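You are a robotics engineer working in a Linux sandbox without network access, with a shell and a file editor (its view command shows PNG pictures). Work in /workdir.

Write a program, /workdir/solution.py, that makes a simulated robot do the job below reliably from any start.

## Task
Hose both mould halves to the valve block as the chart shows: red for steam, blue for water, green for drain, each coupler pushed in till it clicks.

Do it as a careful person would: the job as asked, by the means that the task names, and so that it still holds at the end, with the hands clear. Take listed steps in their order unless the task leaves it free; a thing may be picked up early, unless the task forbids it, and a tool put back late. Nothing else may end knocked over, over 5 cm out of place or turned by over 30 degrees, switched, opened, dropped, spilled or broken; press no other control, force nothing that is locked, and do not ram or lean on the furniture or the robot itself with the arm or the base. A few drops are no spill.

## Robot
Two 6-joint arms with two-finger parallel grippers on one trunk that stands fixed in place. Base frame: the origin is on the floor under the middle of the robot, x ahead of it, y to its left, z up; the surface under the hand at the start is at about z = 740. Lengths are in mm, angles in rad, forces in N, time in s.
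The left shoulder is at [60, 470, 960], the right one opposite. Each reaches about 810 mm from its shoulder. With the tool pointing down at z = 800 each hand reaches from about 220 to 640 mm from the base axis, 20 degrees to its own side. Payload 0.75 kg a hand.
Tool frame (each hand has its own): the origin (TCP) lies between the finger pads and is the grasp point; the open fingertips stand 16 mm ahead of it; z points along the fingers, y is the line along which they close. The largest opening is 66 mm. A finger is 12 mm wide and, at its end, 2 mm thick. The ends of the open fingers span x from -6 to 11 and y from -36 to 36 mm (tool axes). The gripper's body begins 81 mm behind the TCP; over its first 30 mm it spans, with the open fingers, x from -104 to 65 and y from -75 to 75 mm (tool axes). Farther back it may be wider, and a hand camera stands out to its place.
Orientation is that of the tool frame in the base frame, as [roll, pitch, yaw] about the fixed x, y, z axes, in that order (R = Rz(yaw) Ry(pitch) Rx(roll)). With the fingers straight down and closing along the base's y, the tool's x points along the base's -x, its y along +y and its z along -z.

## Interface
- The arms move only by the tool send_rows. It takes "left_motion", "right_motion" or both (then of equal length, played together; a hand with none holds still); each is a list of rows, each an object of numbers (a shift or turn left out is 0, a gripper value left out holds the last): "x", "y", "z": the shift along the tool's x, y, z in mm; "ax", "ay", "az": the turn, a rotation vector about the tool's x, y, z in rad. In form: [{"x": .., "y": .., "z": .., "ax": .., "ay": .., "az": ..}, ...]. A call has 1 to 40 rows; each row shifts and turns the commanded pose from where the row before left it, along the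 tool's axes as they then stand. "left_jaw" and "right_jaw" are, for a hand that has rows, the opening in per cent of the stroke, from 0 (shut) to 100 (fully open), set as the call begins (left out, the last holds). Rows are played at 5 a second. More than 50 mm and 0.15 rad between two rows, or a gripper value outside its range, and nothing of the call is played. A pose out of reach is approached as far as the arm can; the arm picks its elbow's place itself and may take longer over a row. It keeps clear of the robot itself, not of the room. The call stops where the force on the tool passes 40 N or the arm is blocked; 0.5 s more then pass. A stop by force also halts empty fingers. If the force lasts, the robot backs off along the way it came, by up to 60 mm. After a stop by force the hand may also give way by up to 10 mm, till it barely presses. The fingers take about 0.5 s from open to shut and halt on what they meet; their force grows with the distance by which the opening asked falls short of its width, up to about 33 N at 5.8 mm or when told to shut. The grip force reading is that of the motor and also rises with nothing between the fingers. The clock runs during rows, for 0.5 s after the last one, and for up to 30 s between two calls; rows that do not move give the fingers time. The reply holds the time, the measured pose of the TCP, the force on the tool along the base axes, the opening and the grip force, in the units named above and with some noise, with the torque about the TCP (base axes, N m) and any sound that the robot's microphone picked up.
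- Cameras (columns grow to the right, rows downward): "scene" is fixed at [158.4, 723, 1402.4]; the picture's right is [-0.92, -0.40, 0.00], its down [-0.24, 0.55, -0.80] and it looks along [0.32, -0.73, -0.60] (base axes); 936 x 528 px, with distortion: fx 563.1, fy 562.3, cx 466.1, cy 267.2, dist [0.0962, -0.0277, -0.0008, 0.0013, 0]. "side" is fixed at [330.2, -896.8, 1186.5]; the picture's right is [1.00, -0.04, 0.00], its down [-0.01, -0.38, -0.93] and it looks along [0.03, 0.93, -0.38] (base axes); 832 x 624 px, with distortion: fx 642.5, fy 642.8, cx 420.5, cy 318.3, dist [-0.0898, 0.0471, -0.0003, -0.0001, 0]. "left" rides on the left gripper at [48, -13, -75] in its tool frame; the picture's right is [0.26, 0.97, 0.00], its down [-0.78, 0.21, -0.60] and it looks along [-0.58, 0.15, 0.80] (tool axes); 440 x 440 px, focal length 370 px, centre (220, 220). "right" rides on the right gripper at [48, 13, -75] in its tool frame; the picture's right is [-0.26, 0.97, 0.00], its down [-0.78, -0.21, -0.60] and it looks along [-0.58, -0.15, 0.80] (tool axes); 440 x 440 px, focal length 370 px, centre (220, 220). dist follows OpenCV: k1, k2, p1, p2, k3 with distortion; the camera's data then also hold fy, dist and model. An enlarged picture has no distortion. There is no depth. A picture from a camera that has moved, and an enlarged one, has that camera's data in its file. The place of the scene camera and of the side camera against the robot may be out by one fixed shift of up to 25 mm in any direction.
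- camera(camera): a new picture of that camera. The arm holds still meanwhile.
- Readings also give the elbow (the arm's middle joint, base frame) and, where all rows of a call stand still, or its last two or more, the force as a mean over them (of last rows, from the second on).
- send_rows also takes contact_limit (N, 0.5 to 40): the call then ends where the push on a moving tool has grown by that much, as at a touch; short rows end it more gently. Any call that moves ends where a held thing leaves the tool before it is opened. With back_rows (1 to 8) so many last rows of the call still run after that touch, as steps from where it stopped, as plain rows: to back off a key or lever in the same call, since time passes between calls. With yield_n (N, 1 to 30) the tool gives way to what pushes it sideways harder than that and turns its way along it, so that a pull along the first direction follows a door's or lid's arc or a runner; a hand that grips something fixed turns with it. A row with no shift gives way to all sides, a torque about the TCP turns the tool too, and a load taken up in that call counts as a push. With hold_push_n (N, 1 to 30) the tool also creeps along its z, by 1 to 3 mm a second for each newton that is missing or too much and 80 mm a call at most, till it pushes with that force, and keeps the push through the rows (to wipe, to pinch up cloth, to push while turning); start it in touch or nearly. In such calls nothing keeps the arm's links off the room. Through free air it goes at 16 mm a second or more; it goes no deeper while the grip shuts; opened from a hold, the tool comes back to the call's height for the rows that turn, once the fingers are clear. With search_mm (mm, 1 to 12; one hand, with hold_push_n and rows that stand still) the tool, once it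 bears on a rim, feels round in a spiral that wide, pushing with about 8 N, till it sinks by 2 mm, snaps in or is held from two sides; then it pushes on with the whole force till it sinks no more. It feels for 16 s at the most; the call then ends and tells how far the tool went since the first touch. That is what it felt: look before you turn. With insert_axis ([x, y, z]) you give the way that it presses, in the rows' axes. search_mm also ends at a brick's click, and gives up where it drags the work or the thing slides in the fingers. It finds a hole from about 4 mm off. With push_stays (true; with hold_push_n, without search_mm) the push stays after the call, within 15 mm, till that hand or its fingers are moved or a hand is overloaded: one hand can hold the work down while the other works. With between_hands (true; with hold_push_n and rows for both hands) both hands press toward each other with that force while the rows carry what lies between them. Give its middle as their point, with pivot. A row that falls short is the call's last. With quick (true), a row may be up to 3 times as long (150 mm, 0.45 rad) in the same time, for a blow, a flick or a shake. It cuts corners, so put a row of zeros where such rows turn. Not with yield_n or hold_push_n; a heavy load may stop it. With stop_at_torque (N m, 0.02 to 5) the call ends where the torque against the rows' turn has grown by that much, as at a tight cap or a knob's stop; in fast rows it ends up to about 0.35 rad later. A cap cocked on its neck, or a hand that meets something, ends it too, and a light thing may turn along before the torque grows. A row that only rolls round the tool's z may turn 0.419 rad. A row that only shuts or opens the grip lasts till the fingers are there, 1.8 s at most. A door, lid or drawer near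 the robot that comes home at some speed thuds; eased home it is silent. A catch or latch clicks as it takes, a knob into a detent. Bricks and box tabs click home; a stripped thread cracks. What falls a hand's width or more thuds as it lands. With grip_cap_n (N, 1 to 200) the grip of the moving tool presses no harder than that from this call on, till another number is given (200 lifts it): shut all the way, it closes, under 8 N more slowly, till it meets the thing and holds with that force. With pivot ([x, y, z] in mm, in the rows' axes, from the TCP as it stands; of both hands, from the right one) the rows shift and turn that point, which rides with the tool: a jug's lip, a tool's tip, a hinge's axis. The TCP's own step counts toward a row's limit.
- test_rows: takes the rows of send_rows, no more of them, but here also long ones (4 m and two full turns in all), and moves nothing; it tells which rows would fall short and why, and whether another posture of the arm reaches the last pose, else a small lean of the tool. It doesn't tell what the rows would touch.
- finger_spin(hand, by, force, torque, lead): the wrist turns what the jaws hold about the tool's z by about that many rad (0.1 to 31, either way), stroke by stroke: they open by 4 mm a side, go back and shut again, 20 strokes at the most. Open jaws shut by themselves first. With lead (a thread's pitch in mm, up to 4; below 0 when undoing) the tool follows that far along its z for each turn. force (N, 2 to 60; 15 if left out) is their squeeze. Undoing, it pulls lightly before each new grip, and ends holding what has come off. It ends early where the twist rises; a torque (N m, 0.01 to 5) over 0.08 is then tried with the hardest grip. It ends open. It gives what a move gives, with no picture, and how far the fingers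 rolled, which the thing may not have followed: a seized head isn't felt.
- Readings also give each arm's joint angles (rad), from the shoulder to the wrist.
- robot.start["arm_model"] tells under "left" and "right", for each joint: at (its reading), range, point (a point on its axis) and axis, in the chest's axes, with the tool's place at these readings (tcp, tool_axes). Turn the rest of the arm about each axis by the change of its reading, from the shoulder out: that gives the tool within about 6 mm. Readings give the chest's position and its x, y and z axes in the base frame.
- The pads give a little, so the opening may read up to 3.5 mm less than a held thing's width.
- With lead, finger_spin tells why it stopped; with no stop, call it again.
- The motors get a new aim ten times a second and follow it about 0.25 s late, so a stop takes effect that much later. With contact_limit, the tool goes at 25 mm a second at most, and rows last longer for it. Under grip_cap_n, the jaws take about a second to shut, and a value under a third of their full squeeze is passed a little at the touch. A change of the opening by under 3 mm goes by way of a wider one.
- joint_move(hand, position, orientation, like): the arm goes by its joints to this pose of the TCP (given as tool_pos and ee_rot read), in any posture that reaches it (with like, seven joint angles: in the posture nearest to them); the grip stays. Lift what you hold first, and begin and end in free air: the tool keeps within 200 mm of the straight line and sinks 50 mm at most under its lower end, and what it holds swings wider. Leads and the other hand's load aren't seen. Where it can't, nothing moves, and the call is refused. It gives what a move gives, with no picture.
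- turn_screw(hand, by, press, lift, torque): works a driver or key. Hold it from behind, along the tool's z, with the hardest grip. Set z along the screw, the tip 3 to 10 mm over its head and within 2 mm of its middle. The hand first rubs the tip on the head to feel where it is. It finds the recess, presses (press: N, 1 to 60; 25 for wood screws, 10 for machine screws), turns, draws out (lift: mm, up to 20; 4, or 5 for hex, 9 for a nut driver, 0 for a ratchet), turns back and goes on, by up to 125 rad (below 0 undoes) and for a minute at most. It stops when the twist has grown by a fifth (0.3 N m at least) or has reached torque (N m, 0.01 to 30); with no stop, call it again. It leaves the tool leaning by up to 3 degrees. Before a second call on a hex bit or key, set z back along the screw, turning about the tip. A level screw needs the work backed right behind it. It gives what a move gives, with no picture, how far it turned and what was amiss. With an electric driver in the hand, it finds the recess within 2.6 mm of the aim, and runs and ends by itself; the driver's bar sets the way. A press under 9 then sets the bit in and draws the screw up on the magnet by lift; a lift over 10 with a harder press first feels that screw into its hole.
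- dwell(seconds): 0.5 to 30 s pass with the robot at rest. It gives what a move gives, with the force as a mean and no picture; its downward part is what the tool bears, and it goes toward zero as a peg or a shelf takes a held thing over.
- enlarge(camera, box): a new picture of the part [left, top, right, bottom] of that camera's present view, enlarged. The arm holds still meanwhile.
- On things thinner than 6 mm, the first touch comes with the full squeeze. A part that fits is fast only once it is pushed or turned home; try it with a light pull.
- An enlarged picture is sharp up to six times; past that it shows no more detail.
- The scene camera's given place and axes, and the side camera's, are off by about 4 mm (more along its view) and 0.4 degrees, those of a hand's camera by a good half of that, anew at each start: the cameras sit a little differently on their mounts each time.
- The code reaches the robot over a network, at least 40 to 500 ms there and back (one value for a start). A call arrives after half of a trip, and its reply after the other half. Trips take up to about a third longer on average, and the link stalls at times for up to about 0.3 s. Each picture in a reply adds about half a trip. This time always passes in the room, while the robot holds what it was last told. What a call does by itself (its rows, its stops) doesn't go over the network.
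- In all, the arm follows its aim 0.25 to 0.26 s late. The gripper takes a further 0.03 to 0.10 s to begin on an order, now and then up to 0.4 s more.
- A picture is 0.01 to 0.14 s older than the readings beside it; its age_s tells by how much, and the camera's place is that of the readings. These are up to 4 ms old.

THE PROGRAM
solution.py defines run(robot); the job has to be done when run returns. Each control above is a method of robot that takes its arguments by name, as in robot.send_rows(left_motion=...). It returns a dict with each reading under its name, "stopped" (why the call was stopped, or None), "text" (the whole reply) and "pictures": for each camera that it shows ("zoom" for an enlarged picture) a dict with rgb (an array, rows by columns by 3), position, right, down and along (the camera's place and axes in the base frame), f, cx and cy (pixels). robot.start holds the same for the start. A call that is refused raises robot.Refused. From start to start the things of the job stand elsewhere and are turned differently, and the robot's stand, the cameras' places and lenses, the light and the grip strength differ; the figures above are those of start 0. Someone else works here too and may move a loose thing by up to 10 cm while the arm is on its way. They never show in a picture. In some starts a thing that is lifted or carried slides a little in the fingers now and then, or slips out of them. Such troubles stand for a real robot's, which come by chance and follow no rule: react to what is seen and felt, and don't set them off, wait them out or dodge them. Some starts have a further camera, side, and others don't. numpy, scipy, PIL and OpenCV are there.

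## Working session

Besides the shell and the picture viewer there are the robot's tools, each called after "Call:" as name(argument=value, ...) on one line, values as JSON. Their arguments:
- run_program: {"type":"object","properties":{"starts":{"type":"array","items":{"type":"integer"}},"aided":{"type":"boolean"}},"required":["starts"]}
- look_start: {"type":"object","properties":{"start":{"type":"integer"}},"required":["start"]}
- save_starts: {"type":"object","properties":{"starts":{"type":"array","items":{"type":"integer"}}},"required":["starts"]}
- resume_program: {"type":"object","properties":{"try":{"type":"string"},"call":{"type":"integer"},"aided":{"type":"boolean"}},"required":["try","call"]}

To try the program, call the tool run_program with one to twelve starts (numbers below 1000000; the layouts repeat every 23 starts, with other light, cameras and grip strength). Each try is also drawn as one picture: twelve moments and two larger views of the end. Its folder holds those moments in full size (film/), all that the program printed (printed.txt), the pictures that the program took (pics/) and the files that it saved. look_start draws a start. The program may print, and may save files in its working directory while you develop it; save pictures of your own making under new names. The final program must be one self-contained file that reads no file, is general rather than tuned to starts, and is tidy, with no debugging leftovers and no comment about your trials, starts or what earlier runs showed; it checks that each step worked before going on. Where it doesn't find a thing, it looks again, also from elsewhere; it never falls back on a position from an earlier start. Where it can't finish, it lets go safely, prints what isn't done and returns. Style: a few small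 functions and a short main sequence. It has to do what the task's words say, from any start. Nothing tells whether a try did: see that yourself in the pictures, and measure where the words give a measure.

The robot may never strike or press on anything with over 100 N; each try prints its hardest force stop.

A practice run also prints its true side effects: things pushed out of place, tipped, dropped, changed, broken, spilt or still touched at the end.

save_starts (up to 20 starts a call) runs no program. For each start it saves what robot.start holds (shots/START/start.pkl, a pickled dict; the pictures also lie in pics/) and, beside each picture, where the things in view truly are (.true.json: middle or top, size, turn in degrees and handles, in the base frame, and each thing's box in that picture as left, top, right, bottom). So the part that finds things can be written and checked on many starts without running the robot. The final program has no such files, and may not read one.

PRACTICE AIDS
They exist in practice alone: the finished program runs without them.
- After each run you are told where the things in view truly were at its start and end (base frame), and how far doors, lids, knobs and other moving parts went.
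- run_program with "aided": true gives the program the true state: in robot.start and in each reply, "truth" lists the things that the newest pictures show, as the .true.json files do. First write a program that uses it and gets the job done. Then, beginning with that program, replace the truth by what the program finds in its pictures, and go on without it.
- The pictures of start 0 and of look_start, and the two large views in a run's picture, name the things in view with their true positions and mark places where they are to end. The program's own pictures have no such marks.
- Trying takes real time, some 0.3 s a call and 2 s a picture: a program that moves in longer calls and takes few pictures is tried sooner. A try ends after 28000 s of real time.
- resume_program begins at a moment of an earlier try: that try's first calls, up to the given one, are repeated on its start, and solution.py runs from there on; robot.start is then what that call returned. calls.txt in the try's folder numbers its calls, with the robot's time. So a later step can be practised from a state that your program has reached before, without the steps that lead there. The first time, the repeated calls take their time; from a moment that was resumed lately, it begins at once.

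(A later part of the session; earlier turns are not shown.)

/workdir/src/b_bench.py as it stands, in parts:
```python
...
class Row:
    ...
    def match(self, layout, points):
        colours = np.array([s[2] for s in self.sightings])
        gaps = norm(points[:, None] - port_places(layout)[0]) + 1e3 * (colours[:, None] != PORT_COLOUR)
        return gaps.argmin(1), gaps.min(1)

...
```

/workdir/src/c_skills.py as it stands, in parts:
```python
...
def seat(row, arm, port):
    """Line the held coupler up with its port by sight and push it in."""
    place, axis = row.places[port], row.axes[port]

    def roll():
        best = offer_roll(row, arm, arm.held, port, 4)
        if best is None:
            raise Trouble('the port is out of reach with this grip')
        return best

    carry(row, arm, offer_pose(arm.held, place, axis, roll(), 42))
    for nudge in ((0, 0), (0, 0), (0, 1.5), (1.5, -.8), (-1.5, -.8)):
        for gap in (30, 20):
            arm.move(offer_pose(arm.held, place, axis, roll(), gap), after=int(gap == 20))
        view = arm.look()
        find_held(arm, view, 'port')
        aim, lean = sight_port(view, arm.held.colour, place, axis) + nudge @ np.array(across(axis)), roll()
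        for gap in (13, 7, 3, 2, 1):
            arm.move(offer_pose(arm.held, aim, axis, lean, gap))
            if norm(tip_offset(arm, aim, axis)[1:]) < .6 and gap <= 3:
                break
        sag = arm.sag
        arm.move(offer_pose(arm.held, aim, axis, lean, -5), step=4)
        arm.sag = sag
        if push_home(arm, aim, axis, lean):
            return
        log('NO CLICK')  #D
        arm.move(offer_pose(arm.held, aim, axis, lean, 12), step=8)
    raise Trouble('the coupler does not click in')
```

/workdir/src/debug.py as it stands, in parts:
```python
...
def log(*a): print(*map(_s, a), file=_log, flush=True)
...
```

```bash
cd /workdir; cat > w/ev.py <<'E'
# condensed events: python3 w/ev.py runs/015_start0
import sys,re
for d in sys.argv[1:]:
    out=[];pic=0;line=''
    for l in open(d+'/log.txt'):
        l=l.rstrip()
        if l.startswith('PIC'):
            pic=int(l.split()[1])
        elif l.startswith('PLAN'):
            m=re.match(r'PLAN (\w)\w+ (\d+) .*> (\S+) \[(\S+?)[,\]].* (True|False)',l); line+=' %s%s@%d%s'%(m[1],m[2],pic,'' if m[5]=='True' else '(relay)')
        elif l.startswith('way in') and not re.search(r'\[-?0\. +-?0\. +-?0\.\]',l): line+='~'
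        elif l.startswith('PUSH'): line+='p' if '-10' not in l[:9] else '<'
        elif 'snap' in l: line+='!'
        elif l.startswith('NO CLICK'): line+='N'
        elif l.startswith('PUT'): line+='_'
        elif l.startswith('DONE'): line+=' ok;'
        elif l.startswith('FAILED'): line+=' X(%s);'%re.sub(r'^FAILED \[.*?\] ','',l).replace('the ','').replace('coupler ','')[:14]
        if 'passed its limit' in l: line+='F'
        if 'blocked' in l: line+='B'
    print(d[5:],line)
E
python3 w/ev.py runs/015_start{0,1,2,3,4,5,6,7,8,10}
```

```text
015_start0  l0@1ppp! ok; l3@6ppp! ok; l1@11ppp! ok; l4@16pp! ok; r10@21ppp! ok; r7@26~ppp! ok; r11@31pppp! ok; r8@36ppp! ok; l5@41pp! ok; l2@47~ X(something is i); l2@50~ X(something is i); l2@53~ X(something is i); l2@56~ X(something is i); r6@59pp! ok; r9@65ppp! ok; l2@70~ X(something is i); l2@73~pppp! ok;
015_start1  l0@1ppp! ok; l3@6pppp! ok; l4@12ppp! ok; l1@17pppp! ok; r10@22ppp! ok; r7@27pNppp!F ok; r11@34 X(is not where i); r11@37~_ X(hose is caught); r11@42 r11@43~pNpNpNpFNpFN_ X(does not click); r8@52~ X(fingers closed); l5@56~ X(fingers closed); l5@59pNpNpp! ok; l2@67~ X(something is i); l2@70~ X(something is i); l2@73~ppp! ok; r6@78ppppFp!F ok; r9@83pppp! ok; r8@88~pp! ok; r11@93ppp! ok;
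015_start2  l0@1ppp! ok; l3@6ppp! ok; l1@11pp! ok; l4@16ppp! ok; r10@21pppp! ok; r7@26ppp! ok; r11@31ppp! ok; r8@36pp! ok; l5@41 X(is not where i); l5@43 X(is not where i); l5@45~ppp! ok; l2@54pppp! ok; r6@59~pp! ok; r9@64ppp! ok;
015_start3  l0@1ppp! ok; l3@6ppp! ok; l1@11pppp! ok; l4@16~ppp! ok; r10@21ppp! ok; r7@26ppp! ok; r11@32~FF X(move was stopp);F r11@35~_ X(hose is caught); r11@41~ppp! ok; r8@46ppp! ok; l5@51pp! ok; l2@57ppp! ok; r6@62pp! ok; r9@67~ppp! ok;
015_start4  l0@1pNppp! ok; l3@7pppp! ok; l1@12pppp! ok; l4@17pppp! ok; r10@22ppp! ok; r7@27ppp! ok; r11@33~_ X(hose is caught); r11@39 r11@40pppp! ok; r8@45pNppp! ok; l5@51ppp! ok; l2@59pppp! ok; r9@64pp! ok; r6@69(relay)~ X(something is i); r6@73(relay)~ X(something is i); r6@77(relay)~ X(something is i); r6@81(relay)~ X(something is i); r6@84(relay) r6@85(relay)~ X(fingers closed); r6@88(relay)~ X(something is i); r6@91(relay)F X(move was stopp);F l6@92~ X(was pushed asi);
015_start5  l0@1ppp! ok; l3@6ppp! ok; l1@11pppp! ok; l4@16ppp! ok; r10@21ppp! ok; r7@26ppp! ok; r11@33~pppp! ok; r8@38ppp! ok; l5@43~ppp! ok; l2@50pppp! ok; r6@56~_ X(hose is caught); r9@62~ppp! ok; r6@68 X(is not where i); r6@72 X(is not where i); r6@76 X(is not where i); r6@80 X(is not where i); r6@84 X(is not where i); r6@88 X(is not where i); r6@92 X(is not where i); r6@96 X(is not where i);
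015_start6  l0@1pppp! ok; l3@6 X(is not where i); l3@8 X(is not where i); l3@10 l3@11FF X(move was stopp);F l3@14 X(is not where i); l1@16pppp! ok; l4@21ppp! ok; r10@26pp! ok; r7@31pp! ok; r11@37~pNpppNFF_F X(move was stopp);F r8@45pp! ok; r11@50pppp! ok; l5@56pp! ok; l2@61ppp! ok; r6@66ppp! ok; r9@71 X(is not where i); r9@73 X(is not where i); r9@75 X(is not where i); r9@77 X(is not where i); l3@81 X(is not where i); l3@85 l3@86 X(is not where i); l3@90 X(is not where i); l3@94 X(is not where i); r9@96 X(is not where i);
015_start7  l0@1pppp! ok; l3@6ppp! ok; l4@11ppp! ok; l1@18 l1@19~FF X(move was stopp);F l1@24 X(is not where i); l1@28 X(is not where i); l1@32 X(is not where i); r10@34ppp! ok; l7@39pp! ok; l11@46(relay) l11@47(relay) l11@48(relay)~_BB_ X(move was stopp);B r11@52ppp! ok; l8@57pp! ok; l5@62_ X(hose is caught); l2@68 X(is not where i); l2@72 X(is not where i); l2@76 X(is not where i); r9@78ppp! ok; l6@85 r6@86(relay) r6@87(relay) X(is not where i); l6@89 X(is not where i); l6@91 r6@92(relay) l6@93 r6@94(relay) X(is not where i); l6@95 r6@96(relay) l6@97 r6@98(relay) X(is not where i); l1@99 X(is not where i); l1@101 X(is not where i); l1@103 X(is not where i);
015_start8  l0@1ppp! ok; l3@6pppp! ok; l1@11ppp! ok; l4@16pp! ok; r10@21ppp! ok; l7@26pp! ok; r11@31 r11@32(relay) r11@33ppFpppBpBpB<NppFppppp<NpNpN_ X(port is out of); r11@42~F X(fingers closed); r11@45~ppp! ok; r8@50 X(is not where i); r8@52 X(is not where i); r8@54 r8@55~pppp! ok; l5@60ppp! ok; l2@66 X(something is i); l2@69ppppp< ok; r9@74ppp! ok; r6@79(relay)~ X(something is i); r6@83(relay)~ X(something is i); r6@87(relay)~ X(something is i); r6@91(relay) r6@92(relay) X(is not where i); r6@96(relay) X(is not where i); r6@99(relay) X(is not where i); r6@103(relay)~ X(something is i); r6@106(relay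)~ X(was pushed asi);
015_start10  l0@1ppp! ok; l3@6ppp! ok; l1@11pppp! ok; l4@16ppp! ok; r10@21ppp! ok; r7@26ppp! ok; r11@31ppp! ok; r8@36pppFppFpFp< ok; l5@41ppp! ok; l2@47pppp! ok; r6@52pNpp! ok; r9@58ppp! ok;
```

```bash
cd /workdir && cat src/a_core.py
```

```text
"""Hose both mould halves to the valve block, colour to colour, each coupler pushed in till it clicks.

The row of ports serves as a calibration target for both arms and their cameras. All poses are
4 x 4 matrices in the true base frame; lengths are in mm, angles in rad, forces in N.
"""
from collections import namedtuple
from contextlib import suppress

import cv2
import numpy as np
from scipy import ndimage
from scipy.optimize import least_squares
from scipy.spatial.transform import Rotation

UP = np.array([0., 0., 1.])
TABLE = 740.
AXIS_Z = TABLE + 9.5                 # height of a lying coupler's axis
PORT_Z = TABLE + 40.
OWN, PLAIN, RED, BLUE, GREEN, BRASS, UNSEEN = range(-1, 6)
COLOUR_NAMES = {RED: 'red', BLUE: 'blue', GREEN: 'green'}
HUES = np.array([[0, 0, 0], [.82, -.41, -.41], [-.62, -.15, .77], [-.68, .73, -.05], [.56, .23, -.79]])

# The twelve ports from left to right: mould A, valves to A, valves to B, mould B.
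PORT_ALONG = np.array([310, 260, 210, 118, 72, 26, -26, -72, -118, -210, -260, -310.])
PORT_COLOUR = np.array([RED, BLUE, GREEN] * 4)
PORT_BLOCK = np.array([0] * 3 + [1] * 6 + [2] * 3)
GROUP_NAMES = ('mould A', 'valve to A', 'valve to B', 'mould B')
DISC_RADIUS = 15.5
HOSE_ORDER = ((0, 3), (1, 4), (7, 10), (8, 11), (2, 5), (6, 9))    # the two ports of each hose

# A coupler is measured along its axis from the middle of its colour band.
TIP = 35.5
NIPPLE = 15.

STIFFNESS = np.array([100., 350., 390., 50., 140., 10.])   # of the joints, N m / rad
REACH = 585.                         # from shoulder to wrist, with the elbow still bent
WRIST = 200.                         # from wrist to TCP

PAD = np.array([0., 0., 8.])         # middle of the grip, in the hand's frame
CHANCE = np.random.default_rng(0)
STILL = [{'x': 0.}]                  # a row that does not move

Part = namedtuple('Part', 'colour at axis quality')


class Trouble(Exception):
    """A step did not work and has to be begun anew."""


# ---------------------------------------------------------------- geometry

def unit(v):
    return v / np.linalg.norm(v, axis=-1, keepdims=True)


def norm(v):
    return np.linalg.norm(v, axis=-1)


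def direction(yaw, tilt=0.):
    return np.stack([np.cos(yaw) * np.cos(tilt), np.sin(yaw) * np.cos(tilt), np.sin(tilt) + 0 * yaw], -1)


def across(axis):
    """The level direction to the left of an axis, and the one above it."""
    left = unit(np.cross(UP, axis))
    return left, np.cross(axis, left)


def grid(*ranges):
    return np.stack(np.meshgrid(*ranges, indexing='ij'), -1).reshape(-1, len(ranges))


def pose(position, axes):
    T = np.eye(4)
    T[:3, :3], T[:3, 3] = axes, position
    return T


def shifted(T, by):
    return pose(T[:3, 3] + by, T[:3, :3])


def backed(T, by):
    """The hand drawn back along its fingers."""
    return shifted(T, -by * T[:3, 2])


def turn(rotvec):
    return Rotation.from_rotvec(rotvec).as_matrix()


def difference(T, start):
    """Shift and rotation vector that lead from one pose to another."""
    spin = Rotation.from_matrix(T[..., :3, :3] @ np.swapaxes(start[..., :3, :3], -1, -2))
    return np.concatenate([T[..., :3, 3] - start[..., :3, 3], spin.as_rotvec()], -1)


def hand_axes(axis, pitch=0., roll=0.):
    """Fingers down astride an axis and looking along it, then leaning back and to the right."""
    left, up = across(axis)
    return turn(roll * axis) @ turn(-pitch * left) @ np.column_stack([-axis, left, -up])


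# ---------------------------------------------------------------- pictures

class View:
    """A hand picture with its pixels sorted by colour."""

    def __init__(self, arm, picture):
        self.arm, self.q = arm, arm.q
        self.f, self.centre = picture['f'], np.array([picture['cx'], picture['cy']]) - .5
        self.rgb = picture['rgb']  #D
        self.image = cv2.GaussianBlur(picture['rgb'].astype(np.float32), (0, 0), .9) / np.float32(arm.white)
        lifted = self.image + .04
        a, b = np.log(lifted[..., 0] / lifted[..., 1]), np.log(lifted[..., 2] / lifted[..., 1])
        self.label = np.select(
            [lifted.max(2) < .17, (a > .33) & (b > .05 - .5 * a) & (b > -.3), (b > .25) & (a < -.1),
             (a < -.25) & (b < .05), (b < -.3) & (a > -.05)], [PLAIN, RED, BLUE, GREEN, BRASS], PLAIN).astype(np.uint8)
        self.place()

    def place(self):
        T = self.arm.camera_pose(self.q)
        self.eye, self.axes = T[:3, 3], T[:3, :3]

    def pixel(self, points):
        seen = (points - self.eye) @ self.axes
        return seen[..., :2] / np.maximum(seen[..., 2:], 1) * self.f + self.centre

    def ray(self, pixels):
        flat = (pixels - self.centre) / self.f
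        return unit(np.concatenate([flat, np.ones_like(flat[..., :1])], -1) @ self.axes.T)

    def on_level(self, pixels, z):
        ray = self.ray(pixels)
        return self.eye + ray * (z - self.eye[2]) / np.minimum(ray[..., 2:], -1e-3)

    def colours(self, pixels):
        return ndimage.map_coordinates(self.label, [pixels[..., 1], pixels[..., 0]], order=0, cval=UNSEEN)

    def blank(self, start, end, radius):
        """Leave a rod out of the sorted pixels."""
        ends = self.pixel(np.array([start, end])).astype(int).tolist()
        cv2.line(self.label, *ends, UNSEEN, int(2 * radius * self.f / norm(end - self.eye)) + 1)

    def edges(self, pixels, normals, inner, outer, reach):
        """Where the colour turns from inner to outer along each normal, and whether it does."""
        steps = np.linspace(-reach, reach, 2 * int(max(8, 2 * reach)) + 1)
        lines = pixels[:, None] + steps[:, None] * normals[:, None]
        hue = unit(HUES[inner] - HUES[outer])
        profile = sum(hue[:, k, None] * ndimage.map_coordinates(self.image[..., k], [lines[..., 1], lines[..., 0]], order=1)
                      for k in range(3))
        slope = -np.gradient(profile, steps, axis=1)
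        peak, top = slope.argmax(1), slope.max(1)
        weight = np.maximum(slope - .6 * top[:, None], 0) * (abs(steps - steps[peak, None]) < 3)
        found = pixels + normals * (weight @ steps / (weight.sum(1) + 1e-9))[:, None]
        good = (top > .008) & (peak > 0) & (peak < len(steps) - 1) & (abs(found - len(self.label) / 2) < len(self.label) / 2 - 4).all(1)
        return found, good & (self.colours(found - 3 * normals) == inner) & (self.colours(found + 3 * normals) == outer)


def surface(at, axis, eye, along, around, radius):
    """Points and normals on round parts; `around` runs from -1 to 1 over the side that the eye sees."""
    at, axis = at[..., None, :], axis[..., None, :]
    left, up = across(axis)
    x, y = ((eye - at) * up).sum(-1), ((eye - at) * left).sum(-1)
    angle = np.arctan2(y, x) + around * np.arccos(np.minimum(radius / np.hypot(x, y), .9))
    normal = np.cos(angle)[..., None] * up + np.sin(angle)[..., None] * left
    return at + along[:, None] * axis + radius[:, None] * normal, normal


# Outline points of a coupler: along, around, radius, outward way along the axis (0 on the flanks),
# inner and outer colour.
COUPLER_OUTLINE = np.array(
    [(s, t, 9.5, way, inner, outer) for t in np.linspace(-.8, .8, 17)
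     for s, way, inner, outer in ((-4.5, -1, OWN, BRASS), (4.5, 1, OWN, BRASS), (19., 1, BRASS, PLAIN))]
    + [(s, t, 9.5, 0, OWN, PLAIN) for t in (-1, 1) for s in np.linspace(-3, 3, 5)]
    + [(s, t, 9.5, 0, BRASS, PLAIN) for t in (-1, 1) for s in np.linspace(9.5, 17, 6)]
    + [(s, t, 9.35, 0, BRASS, PLAIN) for t in (-1, 1) for s in (-6.5, -5.5, 5.5, 6.8)]).T

# What a coupler looks like: along, around, radius, colour, weight (below 0 where it must not show).
COUPLER_PATTERN = np.array(
    [(s, t, 9.4, colour, weight) for t in np.linspace(-.66, .66, 5) for s, colour, weight in
     ((-2, OWN, .033), (2, OWN, .033), (-6.5, BRASS, .02), (7.5, BRASS, .028), (12, BRASS, .028), (16.5, BRASS, .028))]
    + [(s, t, 5., OWN, .025) for t in (-.4, 0, .4) for s in (-28, -35)]
    + [(s, t, 14., colour, -.04) for t in (-1, 1) for s, colour in ((-2, OWN), (2, OWN), (7, BRASS), (15, BRASS))]
    + [(24, t, 8., BRASS, -.03) for t in (-.7, 0, .7)]).T


def coupler_outline(colour, at, axis, eye):
    along, around, radius, way, inner, outer = COUPLER_OUTLINE
    points, normal = surface(at, axis, eye, along, around, radius)
    rim = way[:, None] != 0
    return (points, np.where(rim, np.cross(axis, normal), axis), np.where(rim, way[:, None] * axis, normal),
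            np.where(inner == OWN, colour, inner).astype(int), outer.astype(int))


def disc_outline(colour, at, axis, eye):
    left, up = across(axis)
    angle = np.linspace(0, 2 * np.pi, 72, endpoint=False)[:, None]
    normal = np.cos(angle) * up + np.sin(angle) * left
    return at + DISC_RADIUS * normal, np.cross(axis, normal), normal, np.full(72, colour), np.zeros(72, int)


def fit(view, outline, part, depth_spread, tilt_spread, yaw_spread=.4, reaches=(4, 2.5, 1)):
    """Move a part till its outline lies on the picture's edges; quality is the share that does."""
    ray = unit(part.at - view.eye)
    basis = np.array([*across(ray), ray])
    scale = view.f / norm(part.at - view.eye)
    angles = np.array([np.arctan2(part.axis[1], part.axis[0]), np.arcsin(part.axis[2])])
    prior = (.1 / np.array([10, 10, depth_spread, yaw_spread, tilt_spread])) ** 2

    def model(x):
        return outline(part.colour, part.at + x[:3] @ basis, direction(*angles + x[3:]), view.eye)

    def misfit(x):
        return ((view.pixel(model(x)[0]) - found) * normals).sum(1)[good] / scale

    x = np.zeros(5)
    for reach in reaches:
        points, tangent, outward, inner, outer = model(x)
        pixels = view.pixel(points)
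        normals = unit(view.pixel(points + .1 * tangent) - pixels)[:, ::-1] * [1, -1]
        normals *= np.sign(((view.pixel(points + .1 * outward) - pixels) * normals).sum(1))[:, None]
        found, good = view.edges(pixels, normals, inner, outer, max(2.5, reach * scale))
        if good.sum() < 10:
            return part._replace(quality=0.)
        error = misfit(x)
        slope = np.array([misfit(x + 1e-4 * e) - error for e in np.eye(5)]).T / 1e-4
        step = np.zeros(5)
        for width in np.array([8, 4, 2, 1, 1, 1]) * (.1 * reach + .05):
            weight = 1 / (1 + ((error + slope @ step) / width) ** 2)
            step = -np.linalg.solve(slope.T * weight @ slope + np.diag(prior), slope.T * weight @ error + prior * x)
        x = x + step
    quality = (abs(misfit(x)) < max(.3, .8 / scale)).sum() / len(good)
    view.__dict__.setdefault('fits', []).append((view.pixel(model(x)[0]), found, good, misfit(x)))  #D
    return Part(part.colour, part.at + x[:3] @ basis, direction(*angles + x[3:]), quality)


def likeness(view, at, axis):
    """How much each pose looks like a red, a blue and a green coupler; what other hoses hide counts a little."""
    along, around, radius, wanted, weight = COUPLER_PATTERN
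    seen = view.colours(view.pixel(surface(at, axis, view.eye, along, around, radius)[0]))
    return np.stack([(seen == np.where(wanted == OWN, colour, wanted)) @ weight
                     + ~np.isin(seen, (PLAIN, BRASS, colour)) @ np.maximum(.4 * weight, 0) for colour in COLOUR_NAMES], -1)


def find_discs(view):
    """Ports: colour discs round a dark hole."""
    for colour in COLOUR_NAMES:
        contours, tree = cv2.findContours(np.uint8(view.label == colour), cv2.RETR_CCOMP, cv2.CHAIN_APPROX_NONE)
        for hole, (_, _, _, parent) in zip(contours, tree[0] if contours else []):
            if parent < 0 or len(hole) < 8 or not .04 < cv2.contourArea(hole) / cv2.contourArea(contours[parent]) < .3:
                continue
            ray = view.ray(hole[:, 0].mean(0))
            depth = view.f * DISC_RADIUS / cv2.minEnclosingCircle(contours[parent])[1]
            guess = Part(colour, view.eye + ray * depth / (ray @ view.axes[:, 2]), direction(0), 0)
            disc = fit(view, disc_outline, guess, 30, .1, .2)
            if disc.quality > .8 and abs(disc.at[2] - PORT_Z) < 60:
                yield disc


def likeliest(view, colour, at, axes):
    """The middle of those poses that look most like a coupler of this colour."""
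    scores = likeness(view, at, axes)[:, colour - RED]
    weight = np.maximum(scores - scores.max() + .06, 0)
    return Part(colour, weight @ at / weight.sum(), unit(weight @ axes), scores.max())


def find_couplers(view, level=AXIS_Z):
    """Couplers at about this height: a colour band between brass, the longer piece towards the nipple."""
    pixels = np.dstack(np.indices(view.label.shape)[::-1])
    pixel_size = norm(view.on_level(pixels, level) - view.eye) / view.f
    near = [cv2.distanceTransform(np.uint8(~np.isin(view.label, colours)), cv2.DIST_L2, 3) * pixel_size < 8
            for colours in (BRASS, list(COLOUR_NAMES))]
    spots = np.unique((view.on_level(pixels[near[0] & near[1] & (pixel_size < 1.6)], level)[:, :2] / 3).round(), axis=0) * 3
    yaws = np.tile(np.arange(0, 2 * np.pi, np.pi / 12), len(spots))
    at = np.repeat(np.column_stack([spots, np.full(len(spots), level)]), 24, 0)
    scores, found = likeness(view, at, direction(yaws)), []
    nudges = grid(np.arange(-3, 4), np.arange(-3, 4), [0], np.arange(-.3, .31, .075))
    while len(scores) and scores.max() > .42:
        best, colour = np.unravel_index(scores.argmax(), scores.shape)
        guess = likeliest(view, colour + RED, at[best] + nudges[:, :3], direction(yaws[best] + nudges[:, 3]))
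        part = fit(view, coupler_outline, guess, 10, .15)
        if part.quality < .5:
            part = fit(view, coupler_outline, guess, .03, .002, .02, (2, 1))
        score = max(guess.quality, likeness(view, part.at, part.axis)[colour])
        view.__dict__.setdefault('notes', []).append((guess, scores.max(), part, score))  #D
        if score > max(.58, .9 - part.quality):
            found.append(part)
        scores[norm(at + 5 * direction(yaws) - guess.at - 5 * guess.axis) < 16] = 0
    return found


def clutter(view, part, T, half_width):
    """Share of the fingers' room in which other hoses or couplers show."""
    points = grid(np.linspace(-9, 9, 5), np.linspace(-half_width, half_width, 9), (16, 4, -8, -20)) @ T[:3, :3].T + T[:3, 3]
    seen = view.colours(view.pixel(points))
    own = abs(unit(np.cross(points - view.eye, part.axis)) @ (part.at - view.eye)) < 12
    return ((seen != PLAIN) & ~(own & np.isin(seen, (part.colour, BRASS)))).mean()


# ---------------------------------------------------------------- arms

class Arm:
    """One arm: `q` are its joint readings, `aim` what it was told, `errors` its calibration."""

    def __init__(self, robot, side):
        self.robot, self.side = robot, side
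        self.sign = 1 if side == 'left' else -1
        model = robot.start['arm_model'][side]
        self.used = [j for j, (low, high) in enumerate(model['range']) if high > low]
        self.rest = np.array(model['at'])[self.used]
        chest = np.array(robot.start['chest position']).round()
        points = np.array(model['point'])[self.used] + chest
        self.shoulder = points[1]
        self.twists = []
        for axis, point in zip(unit(np.array(model['axis'])[self.used]), points):
            spin = np.cross(np.eye(3), axis)
            self.twists.append(np.block([[spin, -spin @ point[:, None]], [np.zeros(4)]]))
        self.home = pose(model['tcp'] + chest, Rotation.from_matrix(np.transpose(model['tool_axes'])).as_matrix())
        self.errors = np.zeros(12)       # joint offsets, then shift and turn of the camera on its mount
        self.note(robot.start)
        self.aim = self.q
        picture = robot.start['pictures'][side]
        self.mount = np.linalg.inv(self.forward(self.q)) @ self.picture_pose(picture)
        near = picture['rgb'][:140].reshape(-1, 3).astype(float)
        self.white = np.median(near[near.sum(1) >= np.median(near.sum(1))], 0)
        self.way = np.zeros(6)           # which way each joint last went
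        self.drag = np.full(6, .008)     # how far it trails its aim from friction
        self.sag = np.zeros(6)           # and from everything else
        self.held = None                 # the coupler in the fingers, in the hand's frame
        self.parked = False

    @staticmethod
    def picture_pose(picture):
        axes = np.transpose([picture['right'], picture['down'], picture['along']])
        return pose(picture['position'], Rotation.from_matrix(axes).as_matrix())

    def forward(self, q):
        T = self.home
        for j in reversed(range(6)):
            angle, twist = (q - self.rest)[..., j, None, None], self.twists[j]
            T = (np.eye(4) + np.sin(angle) * twist + (1 - np.cos(angle)) * (twist @ twist)) @ T
        return T

    def jacobian(self, q):
        return difference(self.forward(q + 1e-5 * np.eye(6)), self.forward(q)).T / 1e-5

    def inverse(self, T, q):
        for _ in range(40):
            step = np.linalg.solve(self.jacobian(q), difference(T, self.forward(q)))
            q = q + step / max(1, abs(step).max() / .3)
            if abs(step).max() < 1e-5:
                break
        return q

    def stretch(self, T):
        return norm(T[:3, 3] - WRIST * T[:3, 2] - self.shoulder)

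    def joints_for(self, T):
        """The readings at which the hand truly has this pose, or comes nearest to it."""
        out = T[:3, 3] - WRIST * T[:3, 2] - self.shoulder
        T = shifted(T, unit(out) * min(0, REACH + 12 - norm(out)))
        q = self.rest.copy()
        q[0] = -np.arctan2(out[1], out[0])
        q[5] = q[0] + np.arctan2(-T[1, 0], -T[0, 0])
        q = self.inverse(T, q) - self.errors[:6]
        q[5] = np.clip((q[5] + np.pi) % (2 * np.pi) - np.pi, -3, 3)
        return q

    @property
    def hand(self):
        return self.forward(self.q + self.errors[:6])

    def camera_pose(self, q, errors=None):
        errors = self.errors if errors is None else errors
        return self.forward(q + errors[:6]) @ self.mount @ pose(errors[6:9], turn(errors[9:]))

    def note(self, reply):
        read = pose(reply[self.side + '_tool_pos'], Rotation.from_euler('xyz', reply[self.side + '_ee_rot']).as_matrix())
        self.q = self.inverse(read, np.array(reply[self.side + '_joint angles'])[self.used])
        self.width = reply[self.side + '_width']

    def look(self):
        picture = self.robot.camera(camera=self.side)['pictures'][self.side]
        self.q = self.inverse(self.picture_pose(picture) @ np.linalg.inv(self.mount), self.q)
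        return View(self, picture)

    def rows_to(self, goal, step):
        """Rows that turn all joints evenly to these angles, which become the aim."""
        def steps(count):
            path = self.forward(np.linspace(self.aim, goal, count + 1))
            return difference(np.linalg.inv(path[:-1]) @ path[1:], np.eye(4))

        fine = 30 * steps(30)
        rows = steps(int(max(norm(fine[:, :3]).max() / step, norm(fine[:, 3:]).max() / .14)) + 1)
        self.aim = goal
        return [dict(zip(('x', 'y', 'z', 'ax', 'ay', 'az'), row.tolist())) for row in rows]

    def send(self, rows, jaw=None):
        options = {} if jaw is None else {self.side + '_jaw': min(100., jaw / .66)}
        for first in range(0, len(rows), 40):
            reply = self.robot.send_rows(**{self.side + '_motion': rows[first:first + 40]}, **options)
            self.note(reply)
            log_reply(self, reply)  #D
            if reply['stopped']:
                self.aim = self.q
                break
        self.parked = False
        return reply

    def move(self, *poses, step=45., jaw=None, before=0, after=0):
        """Through these poses, aiming ahead by as much as the joints trail; returns how far the hand is short."""
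        rows, goal, way = STILL * before, self.q, self.way
        for T in poses:
            start, goal = goal, self.joints_for(T)
            self.way = np.where(abs(goal - start) > .001, np.sign(goal - start), self.way)
            rows += self.rows_to(goal + self.sag + self.way * self.drag, step)
        reply = self.send(rows + STILL * after, jaw)
        log_move(self, poses[-1], start, goal, way)  #D
        if self.held and self.width < 12:
            self.held = None
            raise Trouble('the coupler slipped out of the fingers')
        if reply['stopped']:
            raise Trouble('the move was stopped: %s' % reply['stopped'])
        surprise = goal - self.q
        self.drag = np.clip(self.drag + .1 * surprise * self.way * (self.way == -way) * (abs(goal - start) > .03), .002, .02)
        self.sag = np.clip(self.aim - self.q - self.way * self.drag, -.045, .045)
        return (self.forward(goal) - self.forward(self.q))[:3, 3]

    def grip(self, jaw, rows=1):
        self.send(STILL * rows, jaw)
```

```bash
cd /workdir && cat src/b_bench.py src/d_main.py src/debug.py build.sh
```

```text
# ---------------------------------------------------------------- the row of ports

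def port_places(layout):
    """Middles and inward axes of the ports; layout is the row's x, y, yaw and each mould's departure from it."""
    x, y, yaw = (layout[:3] + np.array([layout[3:6], [0, 0, 0], layout[6:9]]))[PORT_BLOCK].T
    middle = np.array([260., 0, -260])[PORT_BLOCK]
    left = np.column_stack([-np.sin(yaw), np.cos(yaw), 0 * yaw])
    places = (np.column_stack([x, y, np.full(12, PORT_Z)]) + middle[:, None] * direction(layout[2] + np.pi / 2)
              + (PORT_ALONG - middle)[:, None] * left)
    return places, np.cross(left, UP)


class Row:
    """The ports as seen so far; fitting them to all sightings also calibrates the arms."""

    ARM_SPREAD = np.r_[np.radians([1.5, .4, .6, 3.5, 2, 2.5]), 3, 3, 4, np.radians([.3, .3, .3])]
    LAYOUT_SPREAD = np.array([100, 100, .3, 2, 2, .01, 2, 2, .01])

    def __init__(self, arms):
        self.arms, self.sightings, self.layout = arms, [], None
        self.plugged = set()

    def add(self, view):
        for disc in find_discs(view):
            self.sightings.append((view.arm, view.q, disc.colour, (disc.at - view.eye) @ view.axes))

    def seen_at(self):
        return np.array([(arm.camera_pose(q) @ np.r_[seen, 1])[:3] for arm, q, _, seen in self.sightings])

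    def match(self, layout, points):
        colours = np.array([s[2] for s in self.sightings])
        gaps = norm(points[:, None] - port_places(layout)[0]) + 1e3 * (colours[:, None] != PORT_COLOUR)
        return gaps.argmin(1), gaps.min(1)

    def first_guess(self):
        points = self.seen_at()
        guesses = [np.r_[np.median(points[:, 0]), y, yaw, np.zeros(6)] for y in range(-400, 400, 10) for yaw in (-.3, -.15, 0, .15, .3)]
        return min(guesses, key=lambda g: np.minimum(self.match(g, points)[1], 100).sum())

    def solve(self, tolerance):
        ports, gaps = self.match(self.layout, self.seen_at())
        owner = np.array([self.arms.index(s[0]) for s in self.sightings])
        q, seen = np.array([s[1] for s in self.sightings]), np.array([s[3] for s in self.sightings])
        spread = np.r_[self.ARM_SPREAD, self.ARM_SPREAD, self.LAYOUT_SPREAD]
        expected = np.r_[np.zeros(24), self.layout[:3], np.zeros(6)]

        def misfit(x):
            places, errors = port_places(x[24:])[0], []
            for k, arm in enumerate(self.arms):
                use = (owner == k) & (gaps < tolerance)
                cameras = arm.camera_pose(q[use], x[12 * k:12 * k + 12])
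                model = np.einsum('nk,nkj->nj', places[ports[use]] - cameras[:, :3, 3], cameras[:, :3, :3])
                ratio = seen[use, 2:] / model[:, 2:]
                errors += [((model * ratio - seen[use])[:, :2] / (.15 + .001 * seen[use, 2:])).ravel(), (ratio.ravel() - 1) / .015]
            errors = np.concatenate(errors)
            return np.r_[errors / (1 + (errors * 4 / tolerance) ** 2) ** .25, (x - expected) / spread]

        x = least_squares(misfit, np.r_[self.arms[0].errors, self.arms[1].errors, self.layout], x_scale=spread, max_nfev=20, xtol=1e-4).x
        self.arms[0].errors, self.arms[1].errors, self.layout = x[:12], x[12:24], x[24:]
        self.places, self.axes = port_places(self.layout)

    def refit(self):
        """Returns which ports have been seen where the fit has them."""
        if len(self.sightings) < 6:
            return set()
        if self.layout is None:
            self.layout = self.first_guess()
            self.solve(100)
        self.solve(30)
        self.solve(8)
        ports, gaps = self.match(self.layout, self.seen_at())
        return set(ports[gaps < 12])

    def local(self, points):
        """Coordinates into the face, to the left of the row's middle, and above the floor."""
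        return (points - [*self.layout[:2], 0]) @ turn(self.layout[2] * UP)

    def place(self, into, left):
        return turn(self.layout[2] * UP) @ [into, left, AXIS_Z] + [*self.layout[:2], 0]

    def intrusion(self, points):
        """How deep any of these points is in the moulds or the valve block."""
        into, left, z = self.local(points).T
        top = TABLE + np.where(abs(left) < 150, 113, 93)
        return max(0, np.minimum.reduce([into + 2, 353 - abs(left), top - z]).max())


# ---------------------------------------------------------------- the job

def connect_end(row, hoses, hose):
    """Take one free coupler of the hose to its port, or to a place from where that can be done."""
    def whim():
        return CHANCE.uniform(0, .06 * hose.failures)

    found = look_for(row, hoses, hose)
    hose.spot = np.mean([part.at for part, _ in found], 0)
    job, view = hover(row, plan(row, [(part, port, cost + 10 * whim()) for part, port, cost in choose_ports(row, hose, found)]))
    arm = job.arm
    try:
        pick(row, job, view, whim)
        if job.direct:
            seat(row, arm, job.port)
            row.plugged.add(job.port)
            hose.open.remove(job.port)
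            hose.spot, hose.failures = row.place(-100, PORT_ALONG[list(hose.ports)].mean()), 0
            log('DONE', job.port)  #D
        else:
            put_down(row, arm, hose, 500)
            hose.failures += 1
    except Trouble as trouble:
        log('TROUBLE', trouble)  #D
        hose.spot = (hose.spot + arm.hand[:3, 3]) / 2 * [1, 1, 0] + AXIS_Z * UP
        if arm.held:
            put_down(row, arm, hose, 40)
        raise
    finally:
        let_go(arm)


def run(robot):
    row = Row([Arm(robot, 'left'), Arm(robot, 'right')])
    hoses = find_hoses(row, survey(row))
    for _ in range(24):
        waiting = [hose for hose in hoses if hose.open and hose.failures < 8]
        if not waiting:
            break
        hose = min(waiting, key=lambda hose: hose.failures // 4)
        try:
            connect_end(row, hoses, hose)
        except Trouble as trouble:
            hose.failures += 1
            log('FAILED', hose.open, trouble)  #D
            print(hose.open, str(trouble)[:32], end='; ')  #D
    for arm in row.arms:
        with suppress(Trouble):
            park([arm])
    for port in sorted(set(range(12)) - row.plugged):
        print('Not done: %s at %s.' % (COLOUR_NAMES[PORT_COLOUR[port]], GROUP_NAMES[port // 3]))
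import numpy as np, cv2, time, json
np.set_printoptions(precision=2, suppress=True, linewidth=250)
_log = open('log.txt', 'w'); _moves = open('moves.jsonl', 'w'); _n = [0]
def _s(x):
    if isinstance(x, tuple) and hasattr(x, 'quality'): return '<%s %s %s q%.2f>' % (' RBG'[x.colour], np.round(x.at, 1), np.round(x.axis, 2).tolist(), x.quality)
    if isinstance(x, list): return '[' + ', '.join(map(_s, x)) + ']'
    if isinstance(x, float): return '%.2f' % x
    return str(x)
def log(*a): print(*map(_s, a), file=_log, flush=True)
def log_reply(arm, r):
    known = ('t:', 'left_', 'right_', 'chest', 'left joints', 'right joints', 'stops so')
    arm.last = r
    log(arm.side[0], 't', r['t'], 'at', arm.hand[:3, 3].round(1), 'lag', ((arm.aim - arm.q) * 1e3).round().astype(int), 'F', np.array(r[arm.side + '_force']), 'w', arm.width, *[l for l in r['text'].split('\n') if not l.startswith(known)])
def log_move(arm, T, start, goal, way):
    d = difference(arm.hand, T)
    log('   off', d[:3].round(1), np.degrees(d[3:]).round(1))
    print(json.dumps(dict(side=arm.side, t=arm.last['t'], held=bool(arm.held), stopped=bool(arm.last['stopped']), **{k: np.round(v, 5).tolist() for k, v in dict(start=start, goal=goal, q=arm.q, aim=arm.aim, way0=way, way=arm.way, drag=arm.drag, sag=arm.sag, off=d).items()})), file=_moves, flush=True)
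def keep(view, tag, parts=()):
    im = np.ascontiguousarray(view.rgb[:, :, ::-1])
    for p in parts:
        if p is None: continue
        a0, a1 = view.pixel(np.array([p.at, p.at + 35.5 * p.axis])).astype(int).tolist()
        cv2.line(im, a0, a1, (255, 255, 255), 1); cv2.circle(im, a0, 3, (255, 255, 255), -1)
    _n[0] += 1; cv2.imwrite('k%03d_%s.jpg' % (_n[0], tag), im); log('PIC', _n[0], tag)
#!/bin/bash
cd /workdir
if [ "$1" = final ]; then cat src/a_core.py src/b_bench.py src/c_skills.py src/d_main.py | grep -v '#D$' > solution.py
else cat src/debug.py src/a_core.py src/b_bench.py src/c_skills.py src/d_main.py > solution.py; fi
python3 -m py_compile solution.py && wc -l solution.py
```

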